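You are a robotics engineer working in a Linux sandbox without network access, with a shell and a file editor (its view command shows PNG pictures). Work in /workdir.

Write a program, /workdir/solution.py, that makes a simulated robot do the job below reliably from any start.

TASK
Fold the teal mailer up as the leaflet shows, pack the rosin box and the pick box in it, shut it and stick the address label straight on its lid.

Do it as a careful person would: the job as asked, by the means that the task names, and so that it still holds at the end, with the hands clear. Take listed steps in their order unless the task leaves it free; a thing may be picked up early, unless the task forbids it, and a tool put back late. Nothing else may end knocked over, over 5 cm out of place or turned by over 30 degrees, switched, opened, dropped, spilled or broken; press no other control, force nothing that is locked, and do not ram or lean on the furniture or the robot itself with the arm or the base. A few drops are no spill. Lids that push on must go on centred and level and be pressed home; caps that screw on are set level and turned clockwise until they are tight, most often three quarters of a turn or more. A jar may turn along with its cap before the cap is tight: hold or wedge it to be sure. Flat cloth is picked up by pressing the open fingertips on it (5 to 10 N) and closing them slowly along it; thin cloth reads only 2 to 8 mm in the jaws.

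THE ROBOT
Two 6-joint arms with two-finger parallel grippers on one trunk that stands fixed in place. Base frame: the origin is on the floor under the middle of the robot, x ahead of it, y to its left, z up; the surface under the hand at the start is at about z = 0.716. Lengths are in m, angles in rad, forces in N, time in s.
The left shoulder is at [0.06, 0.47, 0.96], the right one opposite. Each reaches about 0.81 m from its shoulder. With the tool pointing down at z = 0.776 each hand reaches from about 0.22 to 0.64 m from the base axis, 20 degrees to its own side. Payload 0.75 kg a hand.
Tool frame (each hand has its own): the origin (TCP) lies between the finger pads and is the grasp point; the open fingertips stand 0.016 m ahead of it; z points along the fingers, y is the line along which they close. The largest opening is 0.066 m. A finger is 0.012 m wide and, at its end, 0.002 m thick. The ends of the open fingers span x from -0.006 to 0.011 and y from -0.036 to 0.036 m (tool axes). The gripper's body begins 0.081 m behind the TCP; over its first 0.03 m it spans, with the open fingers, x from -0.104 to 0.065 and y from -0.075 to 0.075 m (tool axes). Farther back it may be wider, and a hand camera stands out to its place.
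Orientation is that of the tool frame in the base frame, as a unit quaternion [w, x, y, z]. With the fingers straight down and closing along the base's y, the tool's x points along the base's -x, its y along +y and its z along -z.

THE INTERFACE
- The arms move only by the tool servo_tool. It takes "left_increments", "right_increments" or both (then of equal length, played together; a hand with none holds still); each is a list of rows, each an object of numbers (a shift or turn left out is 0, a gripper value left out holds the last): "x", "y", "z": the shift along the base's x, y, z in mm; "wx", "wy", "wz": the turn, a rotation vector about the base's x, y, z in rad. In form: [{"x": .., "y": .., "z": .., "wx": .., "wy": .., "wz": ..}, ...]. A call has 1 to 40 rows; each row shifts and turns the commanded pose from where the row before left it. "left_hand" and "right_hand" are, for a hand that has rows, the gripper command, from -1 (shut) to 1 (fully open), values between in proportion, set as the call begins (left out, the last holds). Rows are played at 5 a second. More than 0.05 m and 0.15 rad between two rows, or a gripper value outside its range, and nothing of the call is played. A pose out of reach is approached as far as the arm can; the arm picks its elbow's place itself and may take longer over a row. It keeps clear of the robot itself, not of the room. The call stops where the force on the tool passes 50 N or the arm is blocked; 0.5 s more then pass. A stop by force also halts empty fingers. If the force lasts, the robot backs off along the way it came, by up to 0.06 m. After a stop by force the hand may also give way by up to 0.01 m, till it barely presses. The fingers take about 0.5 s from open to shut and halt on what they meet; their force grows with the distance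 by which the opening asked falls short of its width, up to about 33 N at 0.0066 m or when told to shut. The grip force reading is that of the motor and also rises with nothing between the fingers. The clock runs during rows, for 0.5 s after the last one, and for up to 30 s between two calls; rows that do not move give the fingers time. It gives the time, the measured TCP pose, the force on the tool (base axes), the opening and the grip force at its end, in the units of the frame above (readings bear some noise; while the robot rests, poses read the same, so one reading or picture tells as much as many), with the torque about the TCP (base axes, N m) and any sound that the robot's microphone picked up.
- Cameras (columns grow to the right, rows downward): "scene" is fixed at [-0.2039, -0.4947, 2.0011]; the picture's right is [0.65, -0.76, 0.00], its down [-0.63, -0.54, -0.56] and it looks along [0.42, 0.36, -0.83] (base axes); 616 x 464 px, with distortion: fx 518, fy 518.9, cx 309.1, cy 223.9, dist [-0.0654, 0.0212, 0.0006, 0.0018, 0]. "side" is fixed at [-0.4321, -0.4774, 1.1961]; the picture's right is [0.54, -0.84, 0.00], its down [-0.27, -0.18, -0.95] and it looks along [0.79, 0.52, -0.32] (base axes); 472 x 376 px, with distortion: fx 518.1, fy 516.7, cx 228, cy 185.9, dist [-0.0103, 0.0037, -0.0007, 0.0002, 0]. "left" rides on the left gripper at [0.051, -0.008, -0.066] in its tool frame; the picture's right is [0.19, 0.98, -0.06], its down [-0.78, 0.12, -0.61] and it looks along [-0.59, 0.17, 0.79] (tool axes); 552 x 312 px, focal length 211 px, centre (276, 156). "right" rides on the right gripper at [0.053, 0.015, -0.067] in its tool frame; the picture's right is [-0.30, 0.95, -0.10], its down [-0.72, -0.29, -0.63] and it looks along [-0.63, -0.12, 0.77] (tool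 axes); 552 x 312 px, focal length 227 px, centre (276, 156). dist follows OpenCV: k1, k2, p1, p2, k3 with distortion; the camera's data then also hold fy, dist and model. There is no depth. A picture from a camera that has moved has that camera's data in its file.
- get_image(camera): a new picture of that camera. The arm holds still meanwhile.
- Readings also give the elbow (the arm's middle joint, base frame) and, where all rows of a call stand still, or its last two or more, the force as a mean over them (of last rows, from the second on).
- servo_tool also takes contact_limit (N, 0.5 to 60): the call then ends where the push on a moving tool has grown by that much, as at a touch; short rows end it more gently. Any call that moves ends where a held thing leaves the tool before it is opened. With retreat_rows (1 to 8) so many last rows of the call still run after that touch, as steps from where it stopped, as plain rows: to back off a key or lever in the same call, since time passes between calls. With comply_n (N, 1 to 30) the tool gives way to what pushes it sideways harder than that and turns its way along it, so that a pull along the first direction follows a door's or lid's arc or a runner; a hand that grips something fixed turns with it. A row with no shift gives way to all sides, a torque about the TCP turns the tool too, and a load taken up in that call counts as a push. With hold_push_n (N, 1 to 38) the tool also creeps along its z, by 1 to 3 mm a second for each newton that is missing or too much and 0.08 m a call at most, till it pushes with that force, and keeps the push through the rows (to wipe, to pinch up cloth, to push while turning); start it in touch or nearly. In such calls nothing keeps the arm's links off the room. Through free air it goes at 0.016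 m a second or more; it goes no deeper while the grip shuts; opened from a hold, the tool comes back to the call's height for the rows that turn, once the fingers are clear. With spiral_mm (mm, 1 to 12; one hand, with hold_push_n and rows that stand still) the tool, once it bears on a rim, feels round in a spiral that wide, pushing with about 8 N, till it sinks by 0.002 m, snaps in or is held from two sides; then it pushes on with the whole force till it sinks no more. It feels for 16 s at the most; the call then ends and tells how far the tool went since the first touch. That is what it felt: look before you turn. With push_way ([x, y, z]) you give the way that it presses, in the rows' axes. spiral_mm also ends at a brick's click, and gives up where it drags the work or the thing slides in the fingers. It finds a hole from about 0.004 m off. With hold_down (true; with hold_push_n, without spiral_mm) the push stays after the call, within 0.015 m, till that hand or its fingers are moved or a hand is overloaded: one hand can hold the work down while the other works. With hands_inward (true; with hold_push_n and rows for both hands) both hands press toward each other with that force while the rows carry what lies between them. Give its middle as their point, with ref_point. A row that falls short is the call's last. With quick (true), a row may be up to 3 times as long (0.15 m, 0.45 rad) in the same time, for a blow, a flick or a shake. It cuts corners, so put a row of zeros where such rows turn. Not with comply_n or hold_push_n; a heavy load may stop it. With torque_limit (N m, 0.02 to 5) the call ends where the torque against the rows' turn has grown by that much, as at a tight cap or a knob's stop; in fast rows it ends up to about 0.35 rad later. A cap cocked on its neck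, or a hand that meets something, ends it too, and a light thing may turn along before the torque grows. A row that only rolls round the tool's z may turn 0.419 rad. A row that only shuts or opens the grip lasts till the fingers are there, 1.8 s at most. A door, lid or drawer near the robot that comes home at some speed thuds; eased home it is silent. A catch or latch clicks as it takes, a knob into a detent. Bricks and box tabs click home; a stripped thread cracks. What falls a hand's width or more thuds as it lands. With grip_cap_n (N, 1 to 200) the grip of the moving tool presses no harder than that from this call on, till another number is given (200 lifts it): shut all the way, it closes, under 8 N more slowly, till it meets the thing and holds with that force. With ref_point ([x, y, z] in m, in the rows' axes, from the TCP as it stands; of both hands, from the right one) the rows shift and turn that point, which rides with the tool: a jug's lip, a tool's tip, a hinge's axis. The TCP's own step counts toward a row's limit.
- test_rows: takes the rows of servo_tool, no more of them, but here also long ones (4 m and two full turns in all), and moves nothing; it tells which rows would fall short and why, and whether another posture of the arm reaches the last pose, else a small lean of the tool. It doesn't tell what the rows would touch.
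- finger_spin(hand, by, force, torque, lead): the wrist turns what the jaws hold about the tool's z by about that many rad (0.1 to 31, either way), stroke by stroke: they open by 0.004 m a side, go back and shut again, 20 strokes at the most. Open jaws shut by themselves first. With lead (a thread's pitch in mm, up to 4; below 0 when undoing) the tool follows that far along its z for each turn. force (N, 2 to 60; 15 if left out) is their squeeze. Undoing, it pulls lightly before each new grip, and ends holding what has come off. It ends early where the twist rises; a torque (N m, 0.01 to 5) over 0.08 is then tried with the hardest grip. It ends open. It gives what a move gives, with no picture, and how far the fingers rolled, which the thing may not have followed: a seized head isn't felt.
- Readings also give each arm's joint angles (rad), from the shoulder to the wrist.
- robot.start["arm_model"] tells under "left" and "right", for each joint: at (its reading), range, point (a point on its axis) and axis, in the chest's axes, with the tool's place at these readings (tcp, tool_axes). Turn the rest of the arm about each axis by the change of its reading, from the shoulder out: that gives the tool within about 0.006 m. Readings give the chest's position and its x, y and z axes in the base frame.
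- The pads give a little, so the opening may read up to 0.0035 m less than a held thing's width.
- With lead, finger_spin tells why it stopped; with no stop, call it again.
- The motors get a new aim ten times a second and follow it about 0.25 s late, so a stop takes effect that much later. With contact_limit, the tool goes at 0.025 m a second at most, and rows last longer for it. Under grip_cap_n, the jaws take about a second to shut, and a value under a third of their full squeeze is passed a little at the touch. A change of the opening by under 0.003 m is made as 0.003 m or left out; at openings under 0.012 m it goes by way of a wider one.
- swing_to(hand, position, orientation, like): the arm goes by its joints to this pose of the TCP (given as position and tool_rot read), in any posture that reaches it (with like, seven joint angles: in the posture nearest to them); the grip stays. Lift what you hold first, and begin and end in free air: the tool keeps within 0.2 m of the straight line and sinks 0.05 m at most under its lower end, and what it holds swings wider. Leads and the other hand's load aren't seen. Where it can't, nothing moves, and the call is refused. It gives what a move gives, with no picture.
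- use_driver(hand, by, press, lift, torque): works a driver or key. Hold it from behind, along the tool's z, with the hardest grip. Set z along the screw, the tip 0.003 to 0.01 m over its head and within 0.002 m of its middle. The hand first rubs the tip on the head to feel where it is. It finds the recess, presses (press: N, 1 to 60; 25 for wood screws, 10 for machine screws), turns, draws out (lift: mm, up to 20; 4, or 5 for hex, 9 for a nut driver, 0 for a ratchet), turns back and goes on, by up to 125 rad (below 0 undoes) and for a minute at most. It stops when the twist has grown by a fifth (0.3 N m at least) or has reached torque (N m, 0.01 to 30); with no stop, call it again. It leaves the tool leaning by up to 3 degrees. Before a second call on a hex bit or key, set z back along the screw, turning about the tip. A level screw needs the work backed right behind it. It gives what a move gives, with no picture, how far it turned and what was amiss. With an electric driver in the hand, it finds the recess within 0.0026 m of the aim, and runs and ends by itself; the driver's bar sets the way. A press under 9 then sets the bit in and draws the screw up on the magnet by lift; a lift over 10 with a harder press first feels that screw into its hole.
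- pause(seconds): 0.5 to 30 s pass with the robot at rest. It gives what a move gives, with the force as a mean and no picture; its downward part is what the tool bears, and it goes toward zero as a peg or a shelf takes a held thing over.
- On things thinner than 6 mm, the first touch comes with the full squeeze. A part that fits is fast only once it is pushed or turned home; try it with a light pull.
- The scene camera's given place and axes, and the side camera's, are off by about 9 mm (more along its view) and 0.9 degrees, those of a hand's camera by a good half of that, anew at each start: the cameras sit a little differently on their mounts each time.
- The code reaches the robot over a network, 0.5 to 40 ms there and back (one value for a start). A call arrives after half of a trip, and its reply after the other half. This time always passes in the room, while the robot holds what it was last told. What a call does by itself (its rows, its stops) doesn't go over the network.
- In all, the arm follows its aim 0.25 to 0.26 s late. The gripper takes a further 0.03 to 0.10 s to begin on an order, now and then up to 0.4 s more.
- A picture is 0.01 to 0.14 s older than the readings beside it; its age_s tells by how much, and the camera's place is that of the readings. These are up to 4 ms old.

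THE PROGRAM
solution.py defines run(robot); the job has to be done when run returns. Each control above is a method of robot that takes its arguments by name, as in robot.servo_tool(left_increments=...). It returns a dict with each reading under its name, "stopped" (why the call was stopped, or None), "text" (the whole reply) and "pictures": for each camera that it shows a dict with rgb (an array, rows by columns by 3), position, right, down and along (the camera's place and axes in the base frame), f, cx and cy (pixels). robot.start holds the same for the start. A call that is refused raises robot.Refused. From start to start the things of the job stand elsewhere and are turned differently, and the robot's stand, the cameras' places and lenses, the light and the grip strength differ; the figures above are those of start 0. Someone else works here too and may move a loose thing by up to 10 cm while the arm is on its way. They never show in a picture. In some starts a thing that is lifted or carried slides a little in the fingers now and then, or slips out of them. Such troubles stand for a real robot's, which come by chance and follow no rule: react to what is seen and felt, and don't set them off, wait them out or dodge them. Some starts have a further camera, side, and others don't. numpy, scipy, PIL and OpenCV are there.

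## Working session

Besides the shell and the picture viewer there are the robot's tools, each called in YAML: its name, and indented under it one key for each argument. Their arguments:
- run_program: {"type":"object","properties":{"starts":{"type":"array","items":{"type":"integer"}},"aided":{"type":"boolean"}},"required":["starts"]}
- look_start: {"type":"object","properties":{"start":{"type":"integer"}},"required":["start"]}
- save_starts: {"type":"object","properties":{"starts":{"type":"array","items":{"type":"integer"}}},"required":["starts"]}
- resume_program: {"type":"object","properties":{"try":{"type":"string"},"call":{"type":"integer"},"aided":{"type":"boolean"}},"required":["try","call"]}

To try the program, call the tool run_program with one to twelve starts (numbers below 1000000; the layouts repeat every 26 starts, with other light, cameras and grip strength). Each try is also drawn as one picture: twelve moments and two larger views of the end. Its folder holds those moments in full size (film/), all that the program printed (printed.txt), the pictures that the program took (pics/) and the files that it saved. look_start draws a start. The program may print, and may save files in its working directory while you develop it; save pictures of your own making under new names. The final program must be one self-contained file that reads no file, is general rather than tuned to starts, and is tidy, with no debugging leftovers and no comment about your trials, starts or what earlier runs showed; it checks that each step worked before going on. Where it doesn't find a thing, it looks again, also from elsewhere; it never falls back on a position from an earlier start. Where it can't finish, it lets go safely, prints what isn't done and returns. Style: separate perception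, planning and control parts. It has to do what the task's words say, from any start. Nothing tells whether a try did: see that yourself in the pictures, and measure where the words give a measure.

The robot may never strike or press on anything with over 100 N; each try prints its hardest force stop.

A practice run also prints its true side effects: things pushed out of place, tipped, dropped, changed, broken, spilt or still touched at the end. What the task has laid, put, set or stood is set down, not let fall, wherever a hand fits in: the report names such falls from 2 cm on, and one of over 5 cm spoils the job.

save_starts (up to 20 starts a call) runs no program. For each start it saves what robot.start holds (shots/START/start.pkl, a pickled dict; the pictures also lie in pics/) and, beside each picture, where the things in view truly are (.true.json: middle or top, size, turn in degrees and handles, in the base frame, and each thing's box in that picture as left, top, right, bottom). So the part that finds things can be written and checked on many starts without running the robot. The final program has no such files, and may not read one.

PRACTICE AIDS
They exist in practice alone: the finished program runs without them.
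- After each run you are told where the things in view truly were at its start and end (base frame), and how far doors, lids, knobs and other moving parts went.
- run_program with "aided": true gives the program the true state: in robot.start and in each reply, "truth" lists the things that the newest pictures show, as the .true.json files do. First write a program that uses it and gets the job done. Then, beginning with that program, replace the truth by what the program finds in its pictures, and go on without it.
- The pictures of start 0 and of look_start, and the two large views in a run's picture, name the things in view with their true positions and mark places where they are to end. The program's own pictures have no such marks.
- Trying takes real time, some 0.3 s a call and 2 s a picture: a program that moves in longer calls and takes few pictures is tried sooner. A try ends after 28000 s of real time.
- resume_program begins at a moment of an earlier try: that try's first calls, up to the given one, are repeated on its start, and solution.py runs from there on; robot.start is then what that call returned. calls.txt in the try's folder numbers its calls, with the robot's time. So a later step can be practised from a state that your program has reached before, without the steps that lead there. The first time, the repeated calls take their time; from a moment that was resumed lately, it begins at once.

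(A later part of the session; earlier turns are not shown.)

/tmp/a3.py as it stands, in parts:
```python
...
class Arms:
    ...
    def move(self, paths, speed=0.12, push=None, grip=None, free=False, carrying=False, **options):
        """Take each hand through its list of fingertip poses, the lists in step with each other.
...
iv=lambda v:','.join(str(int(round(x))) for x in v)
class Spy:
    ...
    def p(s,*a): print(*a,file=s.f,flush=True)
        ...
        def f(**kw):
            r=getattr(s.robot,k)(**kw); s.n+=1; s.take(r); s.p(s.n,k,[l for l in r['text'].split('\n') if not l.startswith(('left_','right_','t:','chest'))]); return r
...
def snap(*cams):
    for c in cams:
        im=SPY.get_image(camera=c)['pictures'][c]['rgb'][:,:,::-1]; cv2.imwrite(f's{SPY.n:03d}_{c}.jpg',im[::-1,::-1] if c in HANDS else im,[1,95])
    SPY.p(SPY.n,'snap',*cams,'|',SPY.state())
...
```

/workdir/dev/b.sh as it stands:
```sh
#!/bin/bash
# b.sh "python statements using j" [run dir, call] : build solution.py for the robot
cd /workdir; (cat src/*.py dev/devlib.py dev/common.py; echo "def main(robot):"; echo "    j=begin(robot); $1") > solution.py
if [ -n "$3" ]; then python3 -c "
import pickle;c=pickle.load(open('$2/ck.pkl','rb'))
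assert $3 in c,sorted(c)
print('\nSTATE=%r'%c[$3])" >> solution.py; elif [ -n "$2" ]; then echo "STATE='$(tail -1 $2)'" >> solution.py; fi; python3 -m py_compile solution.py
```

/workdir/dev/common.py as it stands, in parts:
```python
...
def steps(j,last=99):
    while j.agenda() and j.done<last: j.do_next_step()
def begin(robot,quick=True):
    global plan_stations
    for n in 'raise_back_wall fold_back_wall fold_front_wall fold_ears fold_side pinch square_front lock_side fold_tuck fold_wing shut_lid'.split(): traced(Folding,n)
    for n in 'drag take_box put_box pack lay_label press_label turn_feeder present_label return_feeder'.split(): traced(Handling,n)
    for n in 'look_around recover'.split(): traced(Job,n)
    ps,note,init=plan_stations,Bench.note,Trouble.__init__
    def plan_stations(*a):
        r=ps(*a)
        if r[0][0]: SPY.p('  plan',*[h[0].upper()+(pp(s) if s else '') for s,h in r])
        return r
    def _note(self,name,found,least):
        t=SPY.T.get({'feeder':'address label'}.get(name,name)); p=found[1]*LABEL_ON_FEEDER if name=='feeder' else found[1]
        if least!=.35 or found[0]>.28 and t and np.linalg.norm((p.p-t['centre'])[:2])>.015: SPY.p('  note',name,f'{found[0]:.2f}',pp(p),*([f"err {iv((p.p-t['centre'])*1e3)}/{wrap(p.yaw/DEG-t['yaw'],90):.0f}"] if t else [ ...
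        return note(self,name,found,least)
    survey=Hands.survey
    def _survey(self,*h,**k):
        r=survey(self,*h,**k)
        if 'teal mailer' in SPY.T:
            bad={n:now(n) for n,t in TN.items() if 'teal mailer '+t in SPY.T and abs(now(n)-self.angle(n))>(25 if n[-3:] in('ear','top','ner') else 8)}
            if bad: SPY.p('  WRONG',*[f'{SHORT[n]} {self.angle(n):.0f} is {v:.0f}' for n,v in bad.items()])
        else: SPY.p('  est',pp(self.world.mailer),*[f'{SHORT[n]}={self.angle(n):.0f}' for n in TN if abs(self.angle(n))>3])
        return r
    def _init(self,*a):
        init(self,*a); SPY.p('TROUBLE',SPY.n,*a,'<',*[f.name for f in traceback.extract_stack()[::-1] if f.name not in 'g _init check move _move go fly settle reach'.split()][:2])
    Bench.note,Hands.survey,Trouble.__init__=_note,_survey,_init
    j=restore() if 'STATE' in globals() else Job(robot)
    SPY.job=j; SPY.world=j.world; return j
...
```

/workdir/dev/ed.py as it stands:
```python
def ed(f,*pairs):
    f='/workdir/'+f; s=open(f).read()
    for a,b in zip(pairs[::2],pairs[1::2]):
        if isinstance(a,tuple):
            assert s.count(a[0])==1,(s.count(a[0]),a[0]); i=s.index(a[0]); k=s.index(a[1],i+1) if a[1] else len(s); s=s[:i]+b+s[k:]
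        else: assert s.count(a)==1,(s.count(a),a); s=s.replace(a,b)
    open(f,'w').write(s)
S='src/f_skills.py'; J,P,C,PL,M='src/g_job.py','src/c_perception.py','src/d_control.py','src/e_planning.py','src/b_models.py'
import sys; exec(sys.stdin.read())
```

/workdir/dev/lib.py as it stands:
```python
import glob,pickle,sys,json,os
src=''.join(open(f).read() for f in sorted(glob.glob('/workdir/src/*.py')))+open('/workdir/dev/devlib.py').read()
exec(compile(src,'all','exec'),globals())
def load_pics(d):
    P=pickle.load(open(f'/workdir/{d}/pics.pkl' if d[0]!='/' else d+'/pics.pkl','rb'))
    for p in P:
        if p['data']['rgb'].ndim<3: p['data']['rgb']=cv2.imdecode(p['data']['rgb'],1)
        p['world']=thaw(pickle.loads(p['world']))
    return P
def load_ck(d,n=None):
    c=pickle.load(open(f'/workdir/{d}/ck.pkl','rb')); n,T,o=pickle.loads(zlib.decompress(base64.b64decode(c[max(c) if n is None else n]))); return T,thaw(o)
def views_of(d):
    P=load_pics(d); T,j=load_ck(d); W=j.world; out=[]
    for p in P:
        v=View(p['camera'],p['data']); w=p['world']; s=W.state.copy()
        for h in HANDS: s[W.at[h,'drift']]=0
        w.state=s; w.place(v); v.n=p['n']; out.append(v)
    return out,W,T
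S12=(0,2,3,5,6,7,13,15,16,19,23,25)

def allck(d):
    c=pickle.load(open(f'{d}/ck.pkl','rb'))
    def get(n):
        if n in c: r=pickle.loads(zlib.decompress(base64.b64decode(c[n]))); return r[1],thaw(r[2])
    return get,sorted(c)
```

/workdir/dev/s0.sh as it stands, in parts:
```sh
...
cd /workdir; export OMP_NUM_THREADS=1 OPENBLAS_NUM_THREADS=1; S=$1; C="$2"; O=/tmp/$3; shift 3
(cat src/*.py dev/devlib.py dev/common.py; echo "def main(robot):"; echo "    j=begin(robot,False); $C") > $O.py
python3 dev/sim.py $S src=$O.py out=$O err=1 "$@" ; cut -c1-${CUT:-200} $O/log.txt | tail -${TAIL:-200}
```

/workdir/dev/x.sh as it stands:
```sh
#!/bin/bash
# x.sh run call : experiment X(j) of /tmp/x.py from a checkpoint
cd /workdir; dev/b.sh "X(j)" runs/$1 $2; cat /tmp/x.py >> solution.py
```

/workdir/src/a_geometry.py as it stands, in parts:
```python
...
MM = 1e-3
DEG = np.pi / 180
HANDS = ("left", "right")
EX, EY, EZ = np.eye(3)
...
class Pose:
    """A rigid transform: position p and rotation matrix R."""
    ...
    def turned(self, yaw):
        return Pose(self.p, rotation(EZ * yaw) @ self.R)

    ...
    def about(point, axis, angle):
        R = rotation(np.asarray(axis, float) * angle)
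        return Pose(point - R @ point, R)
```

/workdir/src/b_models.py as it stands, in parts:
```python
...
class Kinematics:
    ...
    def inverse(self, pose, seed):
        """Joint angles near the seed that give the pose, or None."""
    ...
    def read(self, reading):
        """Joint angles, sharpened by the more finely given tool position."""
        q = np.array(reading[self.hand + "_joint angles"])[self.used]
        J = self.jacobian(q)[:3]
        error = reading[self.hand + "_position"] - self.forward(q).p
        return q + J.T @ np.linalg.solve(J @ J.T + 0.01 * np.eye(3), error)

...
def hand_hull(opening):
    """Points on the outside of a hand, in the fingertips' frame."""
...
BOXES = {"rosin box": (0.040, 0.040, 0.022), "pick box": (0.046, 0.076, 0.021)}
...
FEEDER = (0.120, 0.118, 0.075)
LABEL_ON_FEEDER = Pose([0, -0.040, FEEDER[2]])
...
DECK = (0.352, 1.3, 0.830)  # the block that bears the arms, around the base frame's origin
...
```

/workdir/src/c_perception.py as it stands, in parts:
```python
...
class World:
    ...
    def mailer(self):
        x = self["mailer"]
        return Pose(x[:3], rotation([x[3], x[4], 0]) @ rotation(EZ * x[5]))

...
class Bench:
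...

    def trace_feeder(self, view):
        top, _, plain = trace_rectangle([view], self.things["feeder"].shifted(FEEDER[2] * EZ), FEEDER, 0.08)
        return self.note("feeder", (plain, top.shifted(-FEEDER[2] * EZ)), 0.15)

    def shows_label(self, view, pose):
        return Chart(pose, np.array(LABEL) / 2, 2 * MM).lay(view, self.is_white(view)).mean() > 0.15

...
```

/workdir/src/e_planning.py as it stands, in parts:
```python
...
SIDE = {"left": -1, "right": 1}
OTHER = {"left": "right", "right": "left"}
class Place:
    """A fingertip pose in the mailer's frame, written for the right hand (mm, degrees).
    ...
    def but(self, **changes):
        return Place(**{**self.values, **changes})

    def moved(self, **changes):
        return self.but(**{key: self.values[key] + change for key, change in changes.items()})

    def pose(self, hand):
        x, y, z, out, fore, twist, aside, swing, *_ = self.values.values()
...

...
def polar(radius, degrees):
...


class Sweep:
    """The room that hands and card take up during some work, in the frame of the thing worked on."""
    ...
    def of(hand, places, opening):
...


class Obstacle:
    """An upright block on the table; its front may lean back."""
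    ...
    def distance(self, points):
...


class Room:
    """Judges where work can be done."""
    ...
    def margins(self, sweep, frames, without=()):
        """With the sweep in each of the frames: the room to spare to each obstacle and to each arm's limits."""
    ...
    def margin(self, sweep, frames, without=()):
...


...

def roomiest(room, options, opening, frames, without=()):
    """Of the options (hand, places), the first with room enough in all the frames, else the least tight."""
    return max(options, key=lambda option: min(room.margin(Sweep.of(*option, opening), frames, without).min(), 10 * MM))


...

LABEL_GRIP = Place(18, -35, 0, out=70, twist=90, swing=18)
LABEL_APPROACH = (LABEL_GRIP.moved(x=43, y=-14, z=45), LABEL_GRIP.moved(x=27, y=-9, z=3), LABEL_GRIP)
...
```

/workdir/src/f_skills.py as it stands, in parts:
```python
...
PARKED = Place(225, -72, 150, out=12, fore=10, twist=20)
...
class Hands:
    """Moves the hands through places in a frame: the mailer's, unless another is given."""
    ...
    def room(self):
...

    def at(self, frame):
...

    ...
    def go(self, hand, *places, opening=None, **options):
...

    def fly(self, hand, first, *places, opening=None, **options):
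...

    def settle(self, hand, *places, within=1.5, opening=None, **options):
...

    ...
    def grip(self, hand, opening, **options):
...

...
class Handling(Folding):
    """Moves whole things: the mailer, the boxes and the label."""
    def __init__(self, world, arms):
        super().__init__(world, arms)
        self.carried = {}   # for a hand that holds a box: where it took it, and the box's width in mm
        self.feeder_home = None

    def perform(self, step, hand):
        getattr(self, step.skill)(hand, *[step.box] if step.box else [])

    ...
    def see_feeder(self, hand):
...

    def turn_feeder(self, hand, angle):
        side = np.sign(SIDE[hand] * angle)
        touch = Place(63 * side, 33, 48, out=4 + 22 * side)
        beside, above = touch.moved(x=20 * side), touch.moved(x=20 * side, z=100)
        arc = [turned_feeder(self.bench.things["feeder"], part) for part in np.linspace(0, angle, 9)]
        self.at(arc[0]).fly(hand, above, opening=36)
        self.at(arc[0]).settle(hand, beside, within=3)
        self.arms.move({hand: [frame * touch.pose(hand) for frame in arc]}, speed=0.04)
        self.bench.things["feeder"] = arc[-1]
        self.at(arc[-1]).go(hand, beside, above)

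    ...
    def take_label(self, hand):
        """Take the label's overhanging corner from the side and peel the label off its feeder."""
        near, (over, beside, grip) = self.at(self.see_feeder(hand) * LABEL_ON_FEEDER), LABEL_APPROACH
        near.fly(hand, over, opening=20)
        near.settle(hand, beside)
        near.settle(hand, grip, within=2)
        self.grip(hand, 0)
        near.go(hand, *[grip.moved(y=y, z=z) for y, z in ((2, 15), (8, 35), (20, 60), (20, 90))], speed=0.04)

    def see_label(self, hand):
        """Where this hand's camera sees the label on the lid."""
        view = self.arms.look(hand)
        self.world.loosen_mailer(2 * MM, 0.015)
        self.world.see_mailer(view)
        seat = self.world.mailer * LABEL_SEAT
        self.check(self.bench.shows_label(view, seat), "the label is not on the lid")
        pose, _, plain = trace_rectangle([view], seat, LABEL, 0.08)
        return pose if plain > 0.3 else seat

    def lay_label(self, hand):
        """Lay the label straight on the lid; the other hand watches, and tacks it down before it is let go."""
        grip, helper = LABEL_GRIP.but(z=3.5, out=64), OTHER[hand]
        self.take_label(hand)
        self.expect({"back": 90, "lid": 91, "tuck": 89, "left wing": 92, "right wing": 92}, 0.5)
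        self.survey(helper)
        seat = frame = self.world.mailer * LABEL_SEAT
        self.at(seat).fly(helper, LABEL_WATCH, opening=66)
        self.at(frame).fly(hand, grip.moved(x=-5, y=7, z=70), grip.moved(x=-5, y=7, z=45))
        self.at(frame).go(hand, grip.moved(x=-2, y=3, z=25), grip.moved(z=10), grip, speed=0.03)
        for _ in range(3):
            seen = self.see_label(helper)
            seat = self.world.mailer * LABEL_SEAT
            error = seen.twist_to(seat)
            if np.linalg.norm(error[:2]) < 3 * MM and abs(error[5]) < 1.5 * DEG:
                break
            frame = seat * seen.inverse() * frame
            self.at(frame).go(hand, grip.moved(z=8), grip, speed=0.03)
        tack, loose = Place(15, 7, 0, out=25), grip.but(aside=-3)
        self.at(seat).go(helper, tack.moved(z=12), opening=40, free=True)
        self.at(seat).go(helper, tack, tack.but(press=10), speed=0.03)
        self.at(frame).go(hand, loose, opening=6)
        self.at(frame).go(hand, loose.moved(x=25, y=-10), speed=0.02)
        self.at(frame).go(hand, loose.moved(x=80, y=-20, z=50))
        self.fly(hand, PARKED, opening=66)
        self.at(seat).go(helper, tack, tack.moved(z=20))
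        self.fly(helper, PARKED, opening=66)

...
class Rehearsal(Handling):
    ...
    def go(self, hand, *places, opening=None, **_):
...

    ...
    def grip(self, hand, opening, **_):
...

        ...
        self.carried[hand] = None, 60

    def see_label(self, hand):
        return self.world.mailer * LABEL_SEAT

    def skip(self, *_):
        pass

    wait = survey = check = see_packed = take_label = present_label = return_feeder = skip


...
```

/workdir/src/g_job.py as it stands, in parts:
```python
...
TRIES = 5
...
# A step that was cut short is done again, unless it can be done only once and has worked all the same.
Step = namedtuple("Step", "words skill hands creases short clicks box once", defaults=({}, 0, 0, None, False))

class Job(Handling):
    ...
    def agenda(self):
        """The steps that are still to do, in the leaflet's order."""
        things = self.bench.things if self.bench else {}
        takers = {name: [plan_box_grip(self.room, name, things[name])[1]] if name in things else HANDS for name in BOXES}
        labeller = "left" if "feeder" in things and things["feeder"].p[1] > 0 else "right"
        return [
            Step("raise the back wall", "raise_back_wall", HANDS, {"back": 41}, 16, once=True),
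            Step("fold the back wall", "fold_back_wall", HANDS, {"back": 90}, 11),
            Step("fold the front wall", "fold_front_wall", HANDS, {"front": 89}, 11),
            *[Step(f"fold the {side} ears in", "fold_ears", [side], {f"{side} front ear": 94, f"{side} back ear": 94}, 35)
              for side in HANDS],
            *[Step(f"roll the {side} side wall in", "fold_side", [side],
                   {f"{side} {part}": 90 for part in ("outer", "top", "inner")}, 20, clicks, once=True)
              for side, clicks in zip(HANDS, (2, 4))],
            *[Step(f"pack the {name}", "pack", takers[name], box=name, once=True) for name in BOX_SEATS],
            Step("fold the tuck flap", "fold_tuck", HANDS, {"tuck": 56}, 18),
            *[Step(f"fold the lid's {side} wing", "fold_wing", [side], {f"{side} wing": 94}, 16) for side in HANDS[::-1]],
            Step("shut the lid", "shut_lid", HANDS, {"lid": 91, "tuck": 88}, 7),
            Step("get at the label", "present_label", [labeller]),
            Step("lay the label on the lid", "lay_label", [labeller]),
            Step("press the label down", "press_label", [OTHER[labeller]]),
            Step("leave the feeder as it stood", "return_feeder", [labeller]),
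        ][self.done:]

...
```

View /workdir/v/a.png

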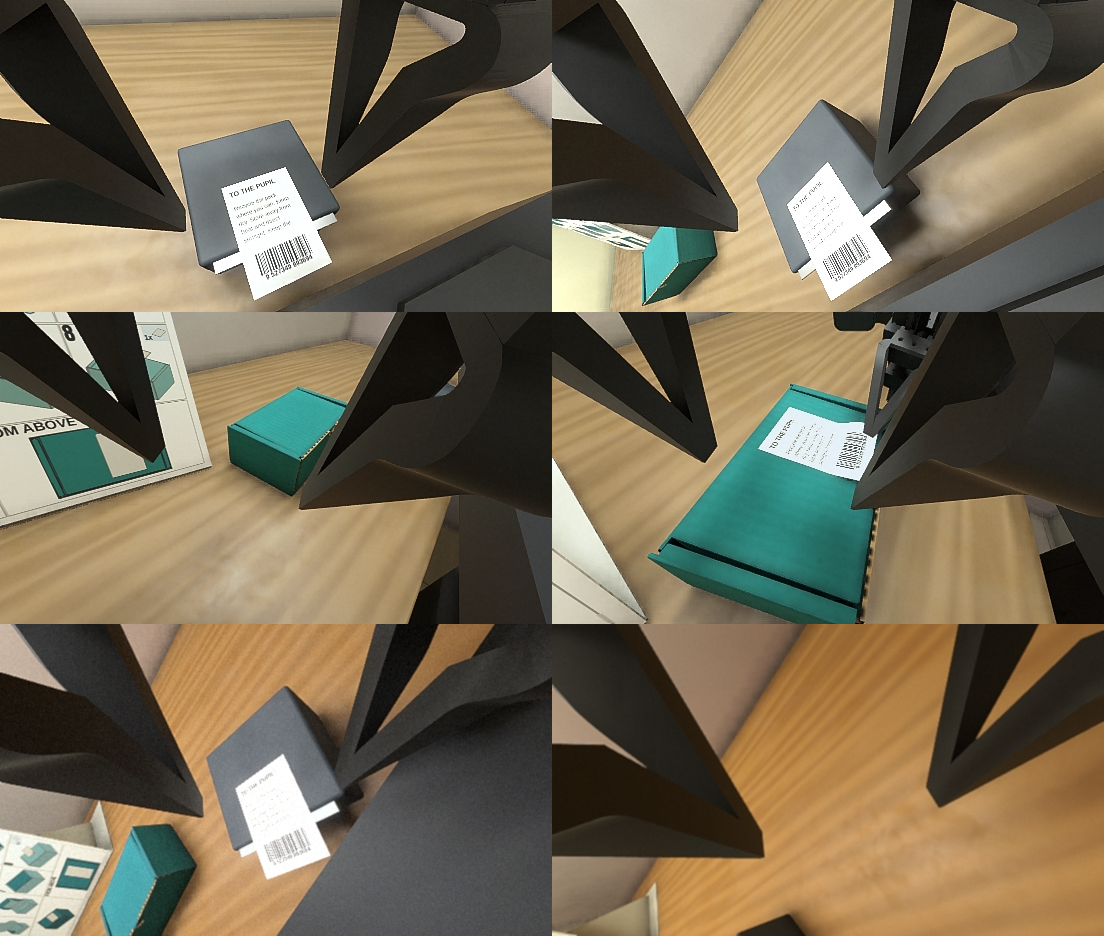

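```bash
cd /workdir && cat > /tmp/t.py <<'E'
exec(open('dev/lib.py').read())
T,j=load_ck('runs/073_start13',446); w=j.world; room=Room(w,{})
L={2:(234,-382,804,-88),23:(234,-259,801,-119),5:(248,-436,788,-95),20:(252,-345,788,-70),18:(269,-323,786,-83),19:(271,-239,796,-125),3:(272,-466,798,-111),6:(273,-479,793,-59),14:(277,-346,792,-104),0:(288,-418,791,-102),8:(306,-379,795,-82),1:(325,-386,798,-107),21:(353,-300,797,-114)}
F=[Pose(np.array(v[:3])*MM).turned(v[3]*DEG) for v in L.values()]
body=Obstacle(LABEL_ON_FEEDER.inverse(),FEEDER)
print('hand tw out sw  feeder |',*[f'{k:4d}' for k in L])
for hand,tw in (('right',90),('right',-90),('left',90)):
  for out in (70,55,45,35):
    for sw in (18,0,-15,-30,-45):
        g=Place(22,-36,0,out=out,twist=tw,swing=sw); d=polar(1,-sw)
        tr=[g.moved(x=18*d[0],y=18*d[1],z=40),g.moved(x=18*d[0],y=18*d[1]),g]
        s=Sweep.of(hand,tr,14); m=room.margins(s,F); deck=np.minimum(m["robot's deck"],m["right arm's foot"])
        H=hand_hull(.014); H=np.vstack([np.linspace(H[i],H[i+2],8) for i in range(6)]+[H]); H=np.vstack([H,H*[1,-1,1]])
        fb=body.distance(g.pose(hand)(H)).min()
        if fb>-.003 and (hand=='right' or sw>=0 and out>50): print(f'{hand[0]} {tw:3d} {out} {sw:3d} {fb*1e3:5.0f}     |',*[f'{a*1e3:3.0f}'+('*' if b<0.003 else ' ') for a,b in zip(deck,m[hand])])
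E
python3 /tmp/t.py
```

```text
hand tw out sw  feeder |    2   23    5   20   18   19    3    6   14    0    8    1   21
r  90 70  18    13     | -51  -69  -42  -10  -25  -66  -55   34  -45  -31   14  -14  -32 
r  90 70   0     1     | -18  -63* -34   17    8  -50* -24   62  -26  -15   47   12   26 
r  90 55  18    13     | -49  -40  -43  -10  -14  -45  -43   34  -35  -21   17   -7   -0 
r  90 55   0     1     | -18  -40  -17   18    7  -40* -20   60   -8   -9   46   17   32 
r  90 55 -15    -2     |  -1  -36  -12   39   32  -18   -2   71   -1   14   69   42   56 
r  90 45  18    12     | -44  -23  -40    2   -2  -25  -41   34  -29  -16   21    6   20 
r  90 45   0     5     | -19  -20  -17   16    7  -25* -18   60   -6    5   46   24   41 
r  90 45 -15     1     |  -5  -20   -0   40   30  -11    2   70    6   14   69   44   59 
r  90 45 -30    -0     |  13   -2    9   42   47   10   13   70   22   36   85   65   81 
r  90 45 -45    -1     |  15    5   27   42   52   11   30   71   46   56   90   85  101 
r  90 35  18    11     | -41  -22  -41    8   -0   -5  -34   36  -23  -10   30   17   29 
r  90 35   0     8     | -19  -16* -17   19   13   -5* -18   59   -3   11   49   34   49 
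r  90 35 -15     4     |  -9  -18   -3   35   29   -5    2   69   18   21   69   49   64 
r  90 35 -30     2     |   5    0   10   41   47   22   17   69   26   37   81   66   83 
r  90 35 -45     1     |  15    6   25   42   52   22   29   70   42   56   89   83  100 
r -90 70  18    13     | -85  -69  -56  -44  -67  -66  -79    1  -78  -74  -24  -64  -32 
r -90 70   0     6     | -45  -63* -28  -22  -30  -50* -46   36  -72  -45   -3  -33  -20 
r -90 55  18    13     | -59  -40  -61  -44  -58  -45  -65    5  -47  -70  -25  -41   -0 
r -90 55   0     6     | -52  -40  -34  -15  -27  -40* -37   35  -62  -44    7  -29  -15 
r -90 55 -15    -1     | -27  -36  -21   13   -2  -18  -24   68  -34  -21   31    6    9 
r -90 55 -30    -2     | -17  -38    0   43   29   -8   -3   71  -11    3   69   20   31 
r -90 45  18    12     | -42  -25  -58  -44  -56  -25  -48   22  -31  -55  -22  -32   16 
r -90 45   0     8     | -42  -20  -26  -20  -25  -25* -45   35  -54  -46   10  -19   -9 
r -90 45 -15     3     | -35  -20  -22    8   -6  -11  -12   70  -35  -20   33    6   17 
r -90 45 -30     0     |  -6  -16   -7   40   22    3  -12   70  -15   -1   62   28   39 
r -90 45 -45    -0     |   6  -26   11   42   52  -18   10   71   11   26   90   53   65 
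r -90 35  18    11     | -26  -22  -42  -42  -44   -8  -32   19  -24  -39  -15  -26   29 
r -90 35   0    10     | -26  -16* -38  -13  -26   -5* -32   43  -38  -39    7  -13    4 
r -90 35 -15     5     | -26  -18  -13   -2  -13   -5  -21   66  -35  -20   26    7   20 
r -90 35 -30     3     | -12   -2  -13   27   12   20   -3   69   -9   -6   51   24   45 
r -90 35 -45     2     |   3  -15   -3   42   41   -0   -3   70    2   17   81   45   61 
l  90 70  18    13     | -48*  -8  -34* -73* -36*  42   12* -69*   0*   6* -19*  56*  99*
l  90 70   0     1     | -18*  24* -17* -35* -23*  69*  41* -39*  30*  36*  12*  83* 126*
l  90 55  18    13     | -37*   1  -16* -53* -28*  42   12* -53*   2*   7*  -5*  56*  99*
l  90 55   0     1     |  -4*  22* -12* -36* -14*  67*  41* -37*  30*  37*  14*  84* 123*
```

```bash
cd /workdir && cat > /tmp/t.py <<'E'
exec(open('dev/lib.py').read())
T,j=load_ck('runs/073_start13',446); w=j.world; room=Room(w,{})
L={23:(234,-259,801,-119),19:(271,-239,796,-125),21:(353,-300,797,-114)}
F=[Pose(np.array(v[:3])*MM).turned(v[3]*DEG) for v in L.values()]
for out in (70,60,50,40):
    o=[]
    for sw in (18,10,4,0,-10):
        g=Place(20,-35,0,out=out,twist=90,swing=sw); tr=[g.moved(x=25,z=40),g.moved(x=22),g]
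        m=room.margins(Sweep.of('left',tr,14),F); o.append(f'{sw}: '+' '.join(f'{a*1e3:.0f}/{b*1e3:.0f}' for a,b in zip(m["robot's deck"],m['left'])))
    print('L',out,' | '.join(o))
z=w.mailer.p[2]
for sw in (18,0,-15,-30,-42):
  for out,tw in ((64,90),(58,75),(58,105)):
    g=Place(40,-35,68,out=out,twist=tw,swing=sw); s=Sweep.of('right',[g,g.moved(z=70)],0); p=g.pose('right'); H=p(hand_hull(0)); on=(abs(H[:,0])<.096)&(abs(H[:,1])<.057); n=p.R[:,1]*np.sign(p.R[2,1])
    print(sw,out,tw,iv(room.margins(s,[Pose([x,y,z]).turned(a*DEG) for x,y in ((.34,0),(.39,.0),(.41,.05)) for a in (-105,-90,-80)])['right']*1e3),'lid',iv([H[on,2][2:].min()*1e3-64.5]),'low',iv([H[:,2].min()*1e3]),'downhill',iv([np.arctan2(n[1],n[0])/DEG,np.arccos(n[2])/DEG]))
E
python3 /tmp/t.py
```

```text
L 70 18: -8/31 41/22 99/-60 | 10: 6/19 53/4 111/-59 | 4: 17/6 63/-16 120/-59 | 0: 24/-6 69/-42 126/-58 | -10: 31/-58 72/-59 142/-57
L 60 18: -6/35 42/29 99/-49 | 10: 5/25 54/11 111/-48 | 4: 15/11 62/-10 118/-48 | 0: 23/-1 67/-42 124/-47 | -10: 31/-47 71/-48 138/-47
L 50 18: 8/35 41/28 99/-38 | 10: 9/22 54/9 111/-38 | 4: 15/7 62/-18 117/-38 | 0: 22/-10 66/-39 122/-38 | -10: 30/-37 71/-39 134/-38
L 40 18: 21/20 42/15 99/-30 | 10: 21/1 53/-16 111/-30 | 4: 23/-29 62/-30 116/-30 | 0: 27/-29 65/-30 120/-30 | -10: 29/-29 70/-30 130/-30
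18 64 90 7,33,60,-8,51,61,-5,41,53 lid 3 low 39 downhill 162,26
18 58 75 9,35,46,-8,35,49,-5,27,43 lid 2 low 49 downhill -171,35
18 58 105 9,35,46,-8,36,49,-5,27,43 lid 2 low 49 downhill 135,35
0 64 90 39,66,79,51,69,84,42,63,77 lid 3 low 39 downhill -180,26
0 58 75 35,55,70,37,59,75,29,55,71 lid 2 low 49 downhill -153,35
0 58 105 36,55,70,37,59,75,29,55,71 lid 2 low 49 downhill 153,35
-15 64 90 64,84,93,67,89,76,60,72,54 lid 3 low 39 downhill -165,26
-15 58 75 52,75,88,57,80,85,52,78,62 lid 2 low 49 downhill -138,35
-15 58 105 52,75,88,57,80,85,52,78,62 lid 2 low 49 downhill 168,35
-30 64 90 82,87,72,87,70,51,72,46,21 lid 3 low 39 downhill -150,26
-30 58 75 73,93,82,78,79,61,75,55,31 lid 2 low 49 downhill -123,35
-30 58 105 73,93,81,78,79,61,76,54,30 lid 2 low 49 downhill -177,35
-42 64 90 91,70,52,75,49,25,52,18,-27 lid 3 low 39 downhill -138,26
-42 58 75 87,80,63,84,59,37,61,28,-10 lid 2 low 49 downhill -111,35
-42 58 105 88,80,62,84,59,36,60,27,-11 lid 2 low 49 downhill -165,35
```

```bash
cd /workdir && cp -r src /tmp/src_bak6 && python3 dev/ed.py <<'E'
ed(PL,('LABEL_GRIP = Place',None),'''LABEL_GRIPS = [Place(x, -36, 0, out=out, twist=90, swing=swing)
               for x, out, swing in ((18, 70, 18), (18, 60, 0), (20, 42, 18), (20, 50, -15), (21, 45, -30), (21, 42, -42))]


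def label_approach(grip):
    outward = np.r_[1, -np.tan(max(grip.values["swing"], 0) * DEG)]
    return [grip.moved(x=x, y=y, z=z) for (x, y), z in ((40 * outward, 45), (26 * outward, 2))] + [grip]


def plan_label_grip(room, feeder):
    """The hand and the flattest grip that keep clear of the robot's deck."""
    options = [(hand, label_approach(grip)) for grip in LABEL_GRIPS for hand in sorted(HANDS, key=lambda h: SIDE[h] * feeder.p[1])]
    hand, track = roomiest(room, options, 18, [feeder * LABEL_ON_FEEDER], ("feeder", "label", *BOXES), 19 * MM)
    return hand, track[-1]


''','def roomiest(room, options, opening, frames, without=()):','def roomiest(room, options, opening, frames, without=(), enough=10 * MM):',
'frames, without).min(), 10 * MM))','frames, without).min(), enough))')
ed(P,('    def trace_feeder','    def shows_label'),'')
ed(S,('    def turn_feeder','    def see_label(self, hand):\n        """Where'),'''    def find_label(self, hand):
        self.see_feeder(hand)
        self.fly(hand, PARKED)

    def take_label(self, hand, grip):
        """Take the label's overhanging corner from the side and peel the label off its feeder."""
        near, (over, beside, _) = self.at(self.see_feeder(hand) * LABEL_ON_FEEDER), label_approach(grip)
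        near.fly(hand, over, opening=20)
        near.settle(hand, beside)
        near.settle(hand, grip, within=2.5)
        self.grip(hand, 0)
        near.go(hand, *[grip.moved(y=y, z=z) for y, z in ((2, 15), (8, 35), (20, 60), (20, 90))], speed=0.04)

''','        self.feeder_home = None\n','',
'(hand, *[step.box] if step.box else [])','(hand, *filter(None, (step.box, step.grip)))',
'def lay_label(self, hand):','def lay_label(self, hand, grip):',
'''        grip, helper = LABEL_GRIP.but(z=3.5, out=64), OTHER[hand]
        self.take_label(hand)
''','''        self.take_label(hand, grip)
        helper, swing = OTHER[hand], grip.values["swing"]
        grip, (x, y) = grip.but(z=3.5, out=62 + swing / 10, twist=94.5 - swing / 4), polar(27, -swing)
''','loose.moved(x=25, y=-10), speed=0.02','loose.moved(x=x, y=y), speed=0.02','loose.moved(x=80, y=-20, z=50)','loose.moved(x=3 * x, y=2 * y, z=50)',
'take_label = present_label = return_feeder = skip','find_label = take_label = skip')
ed(J,'clicks box once", defaults=({}, 0, 0, None, False))','clicks box once grip", defaults=({}, 0, 0, None, False, None))',
'''        labeller = "left" if "feeder" in things and things["feeder"].p[1] > 0 else "right"
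''','''        labeller, grip = plan_label_grip(self.room, things["feeder"]) if "feeder" in things else ("right", LABEL_GRIPS[0])
''','Step("get at the label", "present_label", [labeller])','Step("find the label", "find_label", [labeller])',
'"lay_label", [labeller])','"lay_label", [labeller], grip=grip)','''            Step("leave the feeder as it stood", "return_feeder", [labeller]),
''','')
ed('dev/common.py',' turn_feeder present_label return_feeder',' find_label')
E
for s in 26 28 29 31 40 46 49; do grep -m1 present_label runs/075_start$s/log.txt; done | tr '\n' ' '
cat > /tmp/t.py <<'E'
exec(open('dev/lib.py').read())
for s in (26,28,29,31,40,46,49):
    n=int([l for l in open(f'runs/075_start{s}/log.txt') if 'turn_feeder' in l][0].split()[1])
    T,j=load_ck(f'runs/075_start{s}',n); t=time.time(); h,g=plan_label_grip(j.room,j.bench.things['feeder'])
    print(s,h,g.values['out'],g.values['swing'],iv(j.room.margin(Sweep.of(h,label_approach(g),18),[j.bench.things['feeder']*LABEL_ON_FEEDER],('feeder','label'))*1e3),round(time.time()-t,2))
E
python3 /tmp/t.py
```

```text
# 633 present_label right # 685 present_label right # 631 present_label right # 720 present_label right # 578 present_label right # 539 present_label right # 534 present_label right 26 right 45 -30 36 0.01
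28 right 42 -42 16 0.01
29 right 42 -42 18 0.01
31 right 42 -42 25 0.01
40 right 45 -30 24 0.01
46 right 50 -15 41 0.01
49 left 42 18 21 0.01
```

```bash
cd /workdir && cat > /tmp/x.py <<'E'
def X(j):
    g=Hands.grip
    def _g(self,h,o,**k):
        snap(h); r=g(self,h,o,**k); snap(h); return r
    Hands.grip=_g
    tl=Handling.take_label
    def _tl(self,h,*a): tl(self,h,*a); snap(h)
    Handling.take_label=_tl
    global TRIES; TRIES=1
    steps(j)
E
dev/x.sh 075_start28 685
cat > dev/lab.py <<'E'
# montage of the label step of the last run: snaps, then the helper's views
import sys
exec(open('dev/lib.py').read())
d=sys.argv[1] if len(sys.argv)>1 else 'runs/'+sorted(os.listdir('runs'))[-1]
h=[l.split() for l in open(d+'/log.txt') if ' lay_label ' in l and l[0]=='#'][0]; n=int(h[1])
ims=[cv2.imread(f)[60:,110:446] for f in sorted(glob.glob(d+'/s*.jpg'))][:3]
Q=[p for p in load_pics(d) if p['n']>n and p['camera']==OTHER[h[3]]][1:]
Q=(Q[:2]+Q[-2:-1]) if len(Q)>3 else Q
ims+=[p['data']['rgb'][::-1,::-1,::-1][20:272,130:466] for p in Q]; print([p['n'] for p in Q])
ims+=[ims[0]*0]*(-len(ims)%3); cv2.imwrite('v/a.png',np.vstack([np.hstack(ims[i:i+3]) for i in range(0,len(ims),3)]))
E
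```

```text
(no output)
```

resume_program:
  try: "075_start28"
  call: 685
  aided: true

```text
start 28: the program ran to its end; ended at 1411 s after 31 calls; force stops 0; side effects: none; picture: runs/076_start28/film.png
truly, at the start (base frame, m): teal mailer middle [0.346, -0.091, 0.73], turned -128.0 degrees; rosin box middle [0.319, 0.278, 0.74], turned -120.0 degrees; teal mailer inside top [0.349, -0.093, 0.732], turned -128.0 degrees; pick box middle [0.414, 0.218, 0.738], turned -131.0 degrees; address label middle [0.234, -0.382, 0.804], turned -88.0 degrees; teal mailer back wall middle [0.414, -0.144, 0.73], turned to -0.0 degrees (shut 90.0, open 0.0); teal mailer right back ear middle [0.342, -0.232, 0.73], turned to 0.0 degrees (shut 90.0, open 0.0); teal mailer right outer wall middle [0.269, -0.19, 0.73], turned to -0.0 degrees (shut 90.0, open 0.0); teal mailer lid middle [0.48, -0.195, 0.73], turned to -0.0 degrees (shut 90.0, open 0.0); teal mailer right lid wing middle [0.415, -0.278, 0.73], turned to 0.0 degrees (shut 90.0, open 0.0); teal mailer left back ear middle [0.482, -0.053, 0.73], turned to 0.0 degrees (shut 90.0, open 0.0); teal mailer front wall middle [0.279, -0.039, 0.73], turned to 0.0 degrees (shut 90.0, open 0.0); teal mailer right front ear middle [0.21, -0.129, 0.73], turned to -0.0 degrees (shut 90.0, open 0.0); teal mailer tuck flap middle [0.543, -0.244, 0.73], turned to -0.0 degrees (shut 90.0, open 0.0); teal mailer left lid wing middle [0.544, -0.112, 0.73], turned to 0.0 degrees (shut 90.0, open 0.0); label feeder middle [0.274, -0.38, 0.766], turned -88.0 degrees
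truly, at the end (base frame, m): address label middle [0.233, -0.375, 0.804], turned -91.0 degrees; teal mailer right wall top middle [0.402, -0.066, 0.793], turned to 93.2 degrees (shut 90.0, open 0.0); teal mailer right lid wing middle [0.403, -0.057, 0.768], turned to 92.3 degrees (shut 90.0, open 0.0); teal mailer right front ear middle [0.372, -0.066, 0.761], turned to 89.5 degrees (shut 90.0, open 0.0); teal mailer right inner wall middle [0.402, -0.062, 0.762], turned to 86.1 degrees (shut 90.0, open 0.0); teal mailer right outer wall middle [0.402, -0.07, 0.762], turned to 89.6 degrees (shut 90.0, open 0.0); teal mailer lid middle [0.403, 0.024, 0.791], turned to 91.3 degrees (shut 90.0, open 0.0); teal mailer left wall top middle [0.404, 0.114, 0.793], turned to 93.2 degrees (shut 90.0, open 0.0); teal mailer tuck flap middle [0.351, 0.024, 0.761], turned to 88.3 degrees (shut 90.0, open 0.0); teal mailer front wall middle [0.348, 0.024, 0.761], turned to 89.2 degrees (shut 90.0, open 0.0); teal mailer left lid wing middle [0.405, 0.104, 0.768], turned to 93.8 degrees (shut 90.0, open 0.0); teal mailer left inner wall middle [0.404, 0.11, 0.762], turned to 86.1 degrees (shut 90.0, open 0.0); teal mailer left outer wall middle [0.404, 0.118, 0.762], turned to 89.6 degrees (shut 90.0, open 0.0); teal mailer back wall middle [0.456, 0.024, 0.762], turned to 91.1 degrees (shut 90.0, open 0.0); mailer leaflet middle [0.649, 0.289, 0.861], turned -116.0 degrees; label feeder middle [0.274, -0.375, 0.766], turned -91.0 degrees
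truly, parts that move: teal mailer back wall turns from 90 (shut) to 0 (open) degrees: -0 at the start, -0 to 149.3 on the way, 91.1 at the end; teal mailer right back ear turns from 90 (shut) to 0 (open) degrees: 0 at the start, -30.6 to 165.3 on the way, 89.5 at the end; teal mailer right outer wall turns from 90 (shut) to 0 (open) degrees: -0 at the start, -0.1 to 90.5 on the way, 89.6 at the end; teal mailer lid turns from 90 (shut) to 0 (open) degrees: -0 at the start, -3.7 to 91.3 on the way, 91.3 at the end; teal mailer right lid wing turns from 90 (shut) to 0 (open) degrees: 0 at the start, -0.4 to 165.7 on the way, 92.3 at the end; teal mailer left back ear turns from 90 (shut) to 0 (open) degrees: 0 at the start, -32.8 to 165.9 on the way, 89.5 at the end; teal mailer front wall turns from 90 (shut) to 0 (open) degrees: 0 at the start, 0 to 152.2 on the way, 89.2 at the end; teal mailer right front ear turns from 90 (shut) to 0 (open) degrees: -0 at the start, -43.5 to 165.4 on the way, 89.5 at the end
```

```bash
cd /workdir && d=$(ls -d runs/* | tail -1); echo $d; grep -E "^#|A[0-9]|TROU|EXC|tight|reach|note" $d/log.txt | grep -v snap | sed 's/ front=.* M/ M/' | cut -c1-130; python3 dev/lab.py
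```

```text
runs/076_start28
# 685 find_label right
686 R 393,-176,149 w66.1 | M403,24,730/-90 R404,56,743/89 P401,-1,741/89 A234,-382,804/-88
  note feeder 0.76 236,-381/-86 err 2,1,0/2
  note feeder 0.91 236,-379/-88 err 2,3,-1/0
# 694 lay_label right
  note feeder 0.88 236,-379/-88 err 2,3,-1/0
  note feeder 0.92 236,-379/-87 err 2,3,-1/1
701 R 443,-201,74 e16,0,2 F24,3,21 | A234,-376,804/-90
706 R 435,-201,73 e8,1,0 w0.0 | A233,-375,804/-91
TROUBLE 716 the label is not on the lid < see_label lay_label
EXC Trouble('the label is not on the lid') X>steps>do_next_step>perform>g>lay_label>see_label>check
[716]
```

View /workdir/v/a.png

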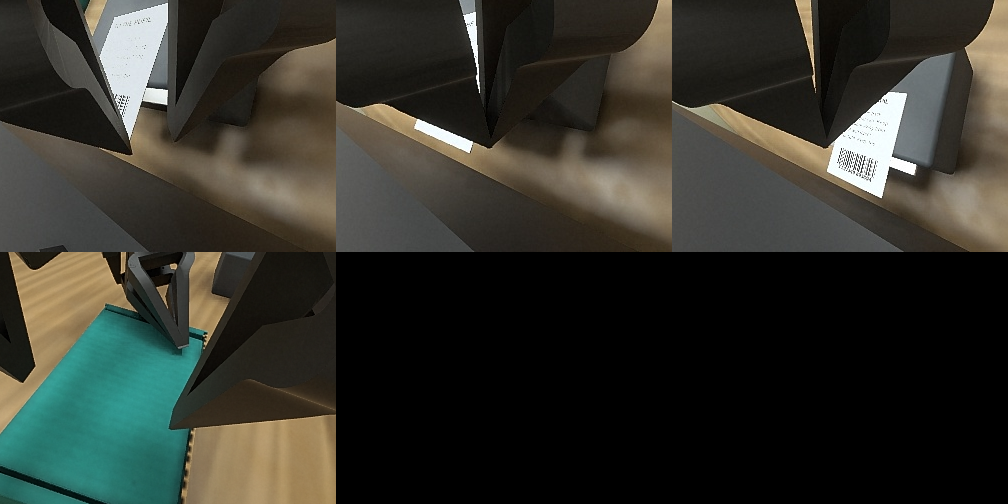

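```bash
cd /workdir && cat > /tmp/t.py <<'E'
exec(open('dev/lib.py').read())
import itertools
L={2:(234,-382,804,-88),5:(248,-436,788,-95),3:(272,-466,798,-111),14:(277,-346,792,-104),0:(288,-418,791,-102),'2n':(227,-338,804,-74),'5n':(241,-395,788,-79),'3n':(275,-430,798,-98),20:(252,-345,788,-70),18:(269,-323,786,-83)}
F=[Pose(np.array(v[:3])*MM).turned(v[3]*DEG) for v in L.values()]
body=Obstacle(LABEL_ON_FEEDER.inverse(),FEEDER); plate=Obstacle(LABEL_ON_FEEDER.inverse(),(.1,.130,.069)); deck=Obstacle(Pose(),DECK)
H=hand_hull(.018); H=np.vstack([np.linspace(H[i],H[i+2],10) for i in range(6)]+[np.linspace(H[8+i],H[12+i],6) for i in (0,1,6,7)]+[H]); H=np.vstack([H,H*[1,-1,1]])
R=[]
for out,sw,tw,y in itertools.product(range(35,76,5),range(-40,11,5),(*range(60,131,10),*range(-130,-59,10)),(-37,)):
    p=Place(21,y,0,out=out,twist=tw,swing=sw).pose('right'); Q=p(H); tilt=np.arccos(abs(p.R[2,1]))/DEG
    if tilt<52: R.append((out,sw,tw,tilt,min(body.distance(Q).min(),plate.distance(Q).min())*1e3,*[deck.distance(f(Q)).min()*1e3 for f in F]))
R=np.array(R); print('out sw tw tilt feeder',*L)
for need in (2,0,-2):
    S=R[R[:,4]>=need]
    for i in sorted({S[:,5+k].argmax() for k in range(8)}): print(need,':',iv(S[i,:5]),' ',iv(S[i,5:]))
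E
python3 /tmp/t.py
```

```text
out sw tw tilt feeder 2 5 3 14 0 2n 5n 3n 20 18
2 : 40,-25,-80,51,2   13,22,26,39,39,13,23,46,40,37
2 : 40,-20,-90,50,2   10,17,27,29,28,11,19,35,30,23
2 : 40,-15,100,51,3   16,15,10,19,20,14,15,26,34,25
2 : 45,-20,-70,48,4   10,13,8,27,40,16,28,36,42,39
2 : 50,-25,-60,48,2   12,15,6,26,41,17,27,37,44,48
0 : 40,-40,80,51,0   12,23,27,39,47,12,23,48,39,49
0 : 40,-40,-80,51,0   13,24,44,41,42,13,24,49,40,48
0 : 45,-30,-70,48,1   17,25,27,41,44,15,27,48,42,45
0 : 50,-25,-60,48,2   12,15,6,26,41,17,27,37,44,48
0 : 50,-20,-70,44,1   11,14,7,27,35,16,28,36,41,34
-2 : 40,-40,-80,51,0   13,24,44,41,42,13,24,49,40,48
-2 : 45,-40,-70,48,-1   16,28,39,45,49,14,26,54,41,52
-2 : 45,-25,110,48,0   17,18,17,23,29,15,22,31,42,37
-2 : 50,-35,-70,44,-2   16,29,33,38,40,15,27,45,42,43
-2 : 50,-35,-60,48,-1   17,27,26,43,51,16,28,50,43,55
-2 : 50,-30,-60,48,0   16,21,16,36,49,17,28,43,43,52
-2 : 55,-30,-60,45,-1   16,22,16,36,44,17,28,44,44,50
```

```bash
cd /workdir && python3 dev/ed.py <<'E'
ed(PL,('LABEL_GRIPS = [',None),'''LABEL_GRIPS = [Place(18, -36, 0, out=out, twist=90, swing=swing) for out, swing in ((70, 18), (62, 9), (48, 3), (42, 18))]


def label_approach(grip):
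    x, y = polar(28, -grip.values["swing"])
    return grip.moved(x=1.6 * x, y=1.6 * y, z=45), grip.moved(x=x, y=y, z=3), grip


def plan_label_grip(room, feeder, enough=20 * MM):
    """Whether a hand gets at the label past the robot's deck; that hand, and its flattest grip that does."""
    options = [(hand, grip) for grip in LABEL_GRIPS for hand in sorted(HANDS, key=lambda hand: SIDE[hand] * feeder.p[1])]
    margins = [room.margin(Sweep.of(hand, label_approach(grip), 20), [feeder * LABEL_ON_FEEDER], ("feeder", "label", *BOXES))[0]
               for hand, grip in options]
    return max(margins) > 0.8 * enough, *options[np.minimum(margins, enough).argmax()]


''','def roomiest(room, options, opening, frames, without=(), enough=10 * MM):','def roomiest(room, options, opening, frames):',
'frames, without).min(), enough))','frames).min(), 10 * MM))')
ed(S,('    def find_label','    def take_label'),'''    def nudge_feeder(self, hand):
        """Push the feeder a little away from the robot, by the near corner beside the label."""
        touch, feeder = Place(48, -74, 61, fore=-10, twist=90), self.bench.things["feeder"]
        arc = [feeder * Pose.about(-0.15 * SIDE[hand] * EX, EZ, SIDE[hand] * angle * DEG) for angle in range(0, 17, 4)]
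        self.at(feeder).fly(hand, touch.moved(z=60), opening=0)
        self.at(feeder).settle(hand, touch.moved(z=22))
        self.arms.move({hand: [frame * touch.pose(hand) for frame in arc]}, speed=0.04)
        self.bench.things["feeder"] = arc[-1]
        self.at(arc[-1]).go(hand, touch.moved(y=-10), touch.moved(y=-10, z=60))

    def find_label(self, hand):
        for _ in range(3):
            if plan_label_grip(self.room, self.see_feeder(hand))[0]:
                break
            self.nudge_feeder(hand)
        self.fly(hand, PARKED)

''','near.settle(hand, grip, within=2.5)','near.settle(hand, grip, within=2)',
'''        helper, swing = OTHER[hand], grip.values["swing"]
        grip, (x, y) = grip.but(z=3.5, out=62 + swing / 10, twist=94.5 - swing / 4), polar(27, -swing)
''','''        grip, helper = grip.but(z=3.5, out=64), OTHER[hand]
''','loose.moved(x=x, y=y), speed=0.02','loose.moved(x=25, y=-10), speed=0.02','loose.moved(x=3 * x, y=2 * y, z=50)','loose.moved(x=80, y=-20, z=50)')
ed(J,'''        labeller, grip = plan_label_grip(self.room, things["feeder"]) if "feeder" in things else ("right", LABEL_GRIPS[0])
''','''        nearer = "left" if "feeder" in things and things["feeder"].p[1] > 0 else "right"
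        labeller, grip = plan_label_grip(self.room, things["feeder"])[1:] if "feeder" in things else (nearer, LABEL_GRIPS[0])
''','"find_label", [labeller]','"find_label", [nearer]')
ed('dev/common.py',' find_label',' find_label nudge_feeder')
E
sed -i 's/^    steps(j)/    LABEL_GRIPS[:]=LABEL_GRIPS[2:3]; steps(j)/' /tmp/x.py; dev/x.sh 075_start28 685
cat > dev/lab.sh <<'E'
cd /workdir; d=$(ls -d runs/* | tail -1); echo $d; grep -E "^#|A[0-9]|TROU|EXC|tight|reach|note" $d/log.txt | grep -v snap | sed 's/ front=.* M/ M/; s/ R[0-9]*,[-0-9]*,7[^A]*/ /' | cut -c1-130; python3 dev/lab.py
E
```

```text
(no output)
```

resume_program:
  try: "075_start28"
  call: 685
  aided: true

```text
start 28: the program ran to its end; ended at 1484 s after 65 calls; force stops 0; side effects: none; picture: runs/077_start28/film.png
truly, at the start (base frame, m): teal mailer middle [0.346, -0.091, 0.73], turned -128.0 degrees; rosin box middle [0.319, 0.278, 0.74], turned -120.0 degrees; teal mailer inside top [0.349, -0.093, 0.732], turned -128.0 degrees; pick box middle [0.414, 0.218, 0.738], turned -131.0 degrees; address label middle [0.234, -0.382, 0.804], turned -88.0 degrees; teal mailer back wall middle [0.414, -0.144, 0.73], turned to -0.0 degrees (shut 90.0, open 0.0); teal mailer right back ear middle [0.342, -0.232, 0.73], turned to 0.0 degrees (shut 90.0, open 0.0); teal mailer right outer wall middle [0.269, -0.19, 0.73], turned to -0.0 degrees (shut 90.0, open 0.0); teal mailer lid middle [0.48, -0.195, 0.73], turned to -0.0 degrees (shut 90.0, open 0.0); teal mailer right lid wing middle [0.415, -0.278, 0.73], turned to 0.0 degrees (shut 90.0, open 0.0); teal mailer left back ear middle [0.482, -0.053, 0.73], turned to 0.0 degrees (shut 90.0, open 0.0); teal mailer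 front wall middle [0.279, -0.039, 0.73], turned to 0.0 degrees (shut 90.0, open 0.0); teal mailer right front ear middle [0.21, -0.129, 0.73], turned to -0.0 degrees (shut 90.0, open 0.0); teal mailer tuck flap middle [0.543, -0.244, 0.73], turned to -0.0 degrees (shut 90.0, open 0.0); teal mailer left lid wing middle [0.544, -0.112, 0.73], turned to 0.0 degrees (shut 90.0, open 0.0); label feeder middle [0.274, -0.38, 0.766], turned -88.0 degrees
truly, at the end (base frame, m): address label middle [0.403, 0.005, 0.793], turned -90.0 degrees; teal mailer right wall top middle [0.403, -0.067, 0.793], turned to 93.2 degrees (shut 90.0, open 0.0); teal mailer left wall top middle [0.403, 0.114, 0.793], turned to 93.2 degrees (shut 90.0, open 0.0); teal mailer right outer wall middle [0.403, -0.07, 0.762], turned to 89.6 degrees (shut 90.0, open 0.0); teal mailer left outer wall middle [0.403, 0.117, 0.762], turned to 89.6 degrees (shut 90.0, open 0.0); teal mailer right inner wall middle [0.403, -0.063, 0.762], turned to 86.1 degrees (shut 90.0, open 0.0); teal mailer left inner wall middle [0.403, 0.11, 0.762], turned to 86.1 degrees (shut 90.0, open 0.0); teal mailer right lid wing middle [0.404, -0.058, 0.768], turned to 92.3 degrees (shut 90.0, open 0.0); teal mailer left lid wing middle [0.404, 0.104, 0.768], turned to 93.7 degrees (shut 90.0, open 0.0); label feeder middle [0.304, -0.375, 0.766], turned -76.0 degrees; teal mailer lid middle [0.403, 0.024, 0.791], turned to 91.5 degrees (shut 90.0, open 0.0); teal mailer front wall middle [0.348, 0.024, 0.761], turned to 89.4 degrees (shut 90.0, open 0.0); teal mailer tuck flap middle [0.351, 0.024, 0.76], turned to 88.1 degrees (shut 90.0, open 0.0); mailer leaflet middle [0.649, 0.289, 0.861], turned -116.0 degrees
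truly, parts that move: teal mailer back wall turns from 90 (shut) to 0 (open) degrees: -0 at the start, -0 to 91.2 on the way, 91 at the end; teal mailer right back ear turns from 90 (shut) to 0 (open) degrees: 0 at the start, 0 to 0 on the way, 0 at the end; teal mailer right outer wall turns from 90 (shut) to 0 (open) degrees: -0 at the start, -0 to 89.6 on the way, 89.6 at the end; teal mailer lid turns from 90 (shut) to 0 (open) degrees: -0 at the start, -0 to 91.5 on the way, 91.5 at the end; teal mailer right lid wing turns from 90 (shut) to 0 (open) degrees: 0 at the start, 0 to 92.3 on the way, 92.3 at the end; teal mailer left back ear turns from 90 (shut) to 0 (open) degrees: 0 at the start, 0 to 0 on the way, 0 at the end; teal mailer front wall turns from 90 (shut) to 0 (open) degrees: 0 at the start, 0 to 89.4 on the way, 89.4 at the end; teal mailer right front ear turns from 90 (shut) to 0 (open) degrees: -0 at the start, -0 to -0 on the way, -0 at the end
```

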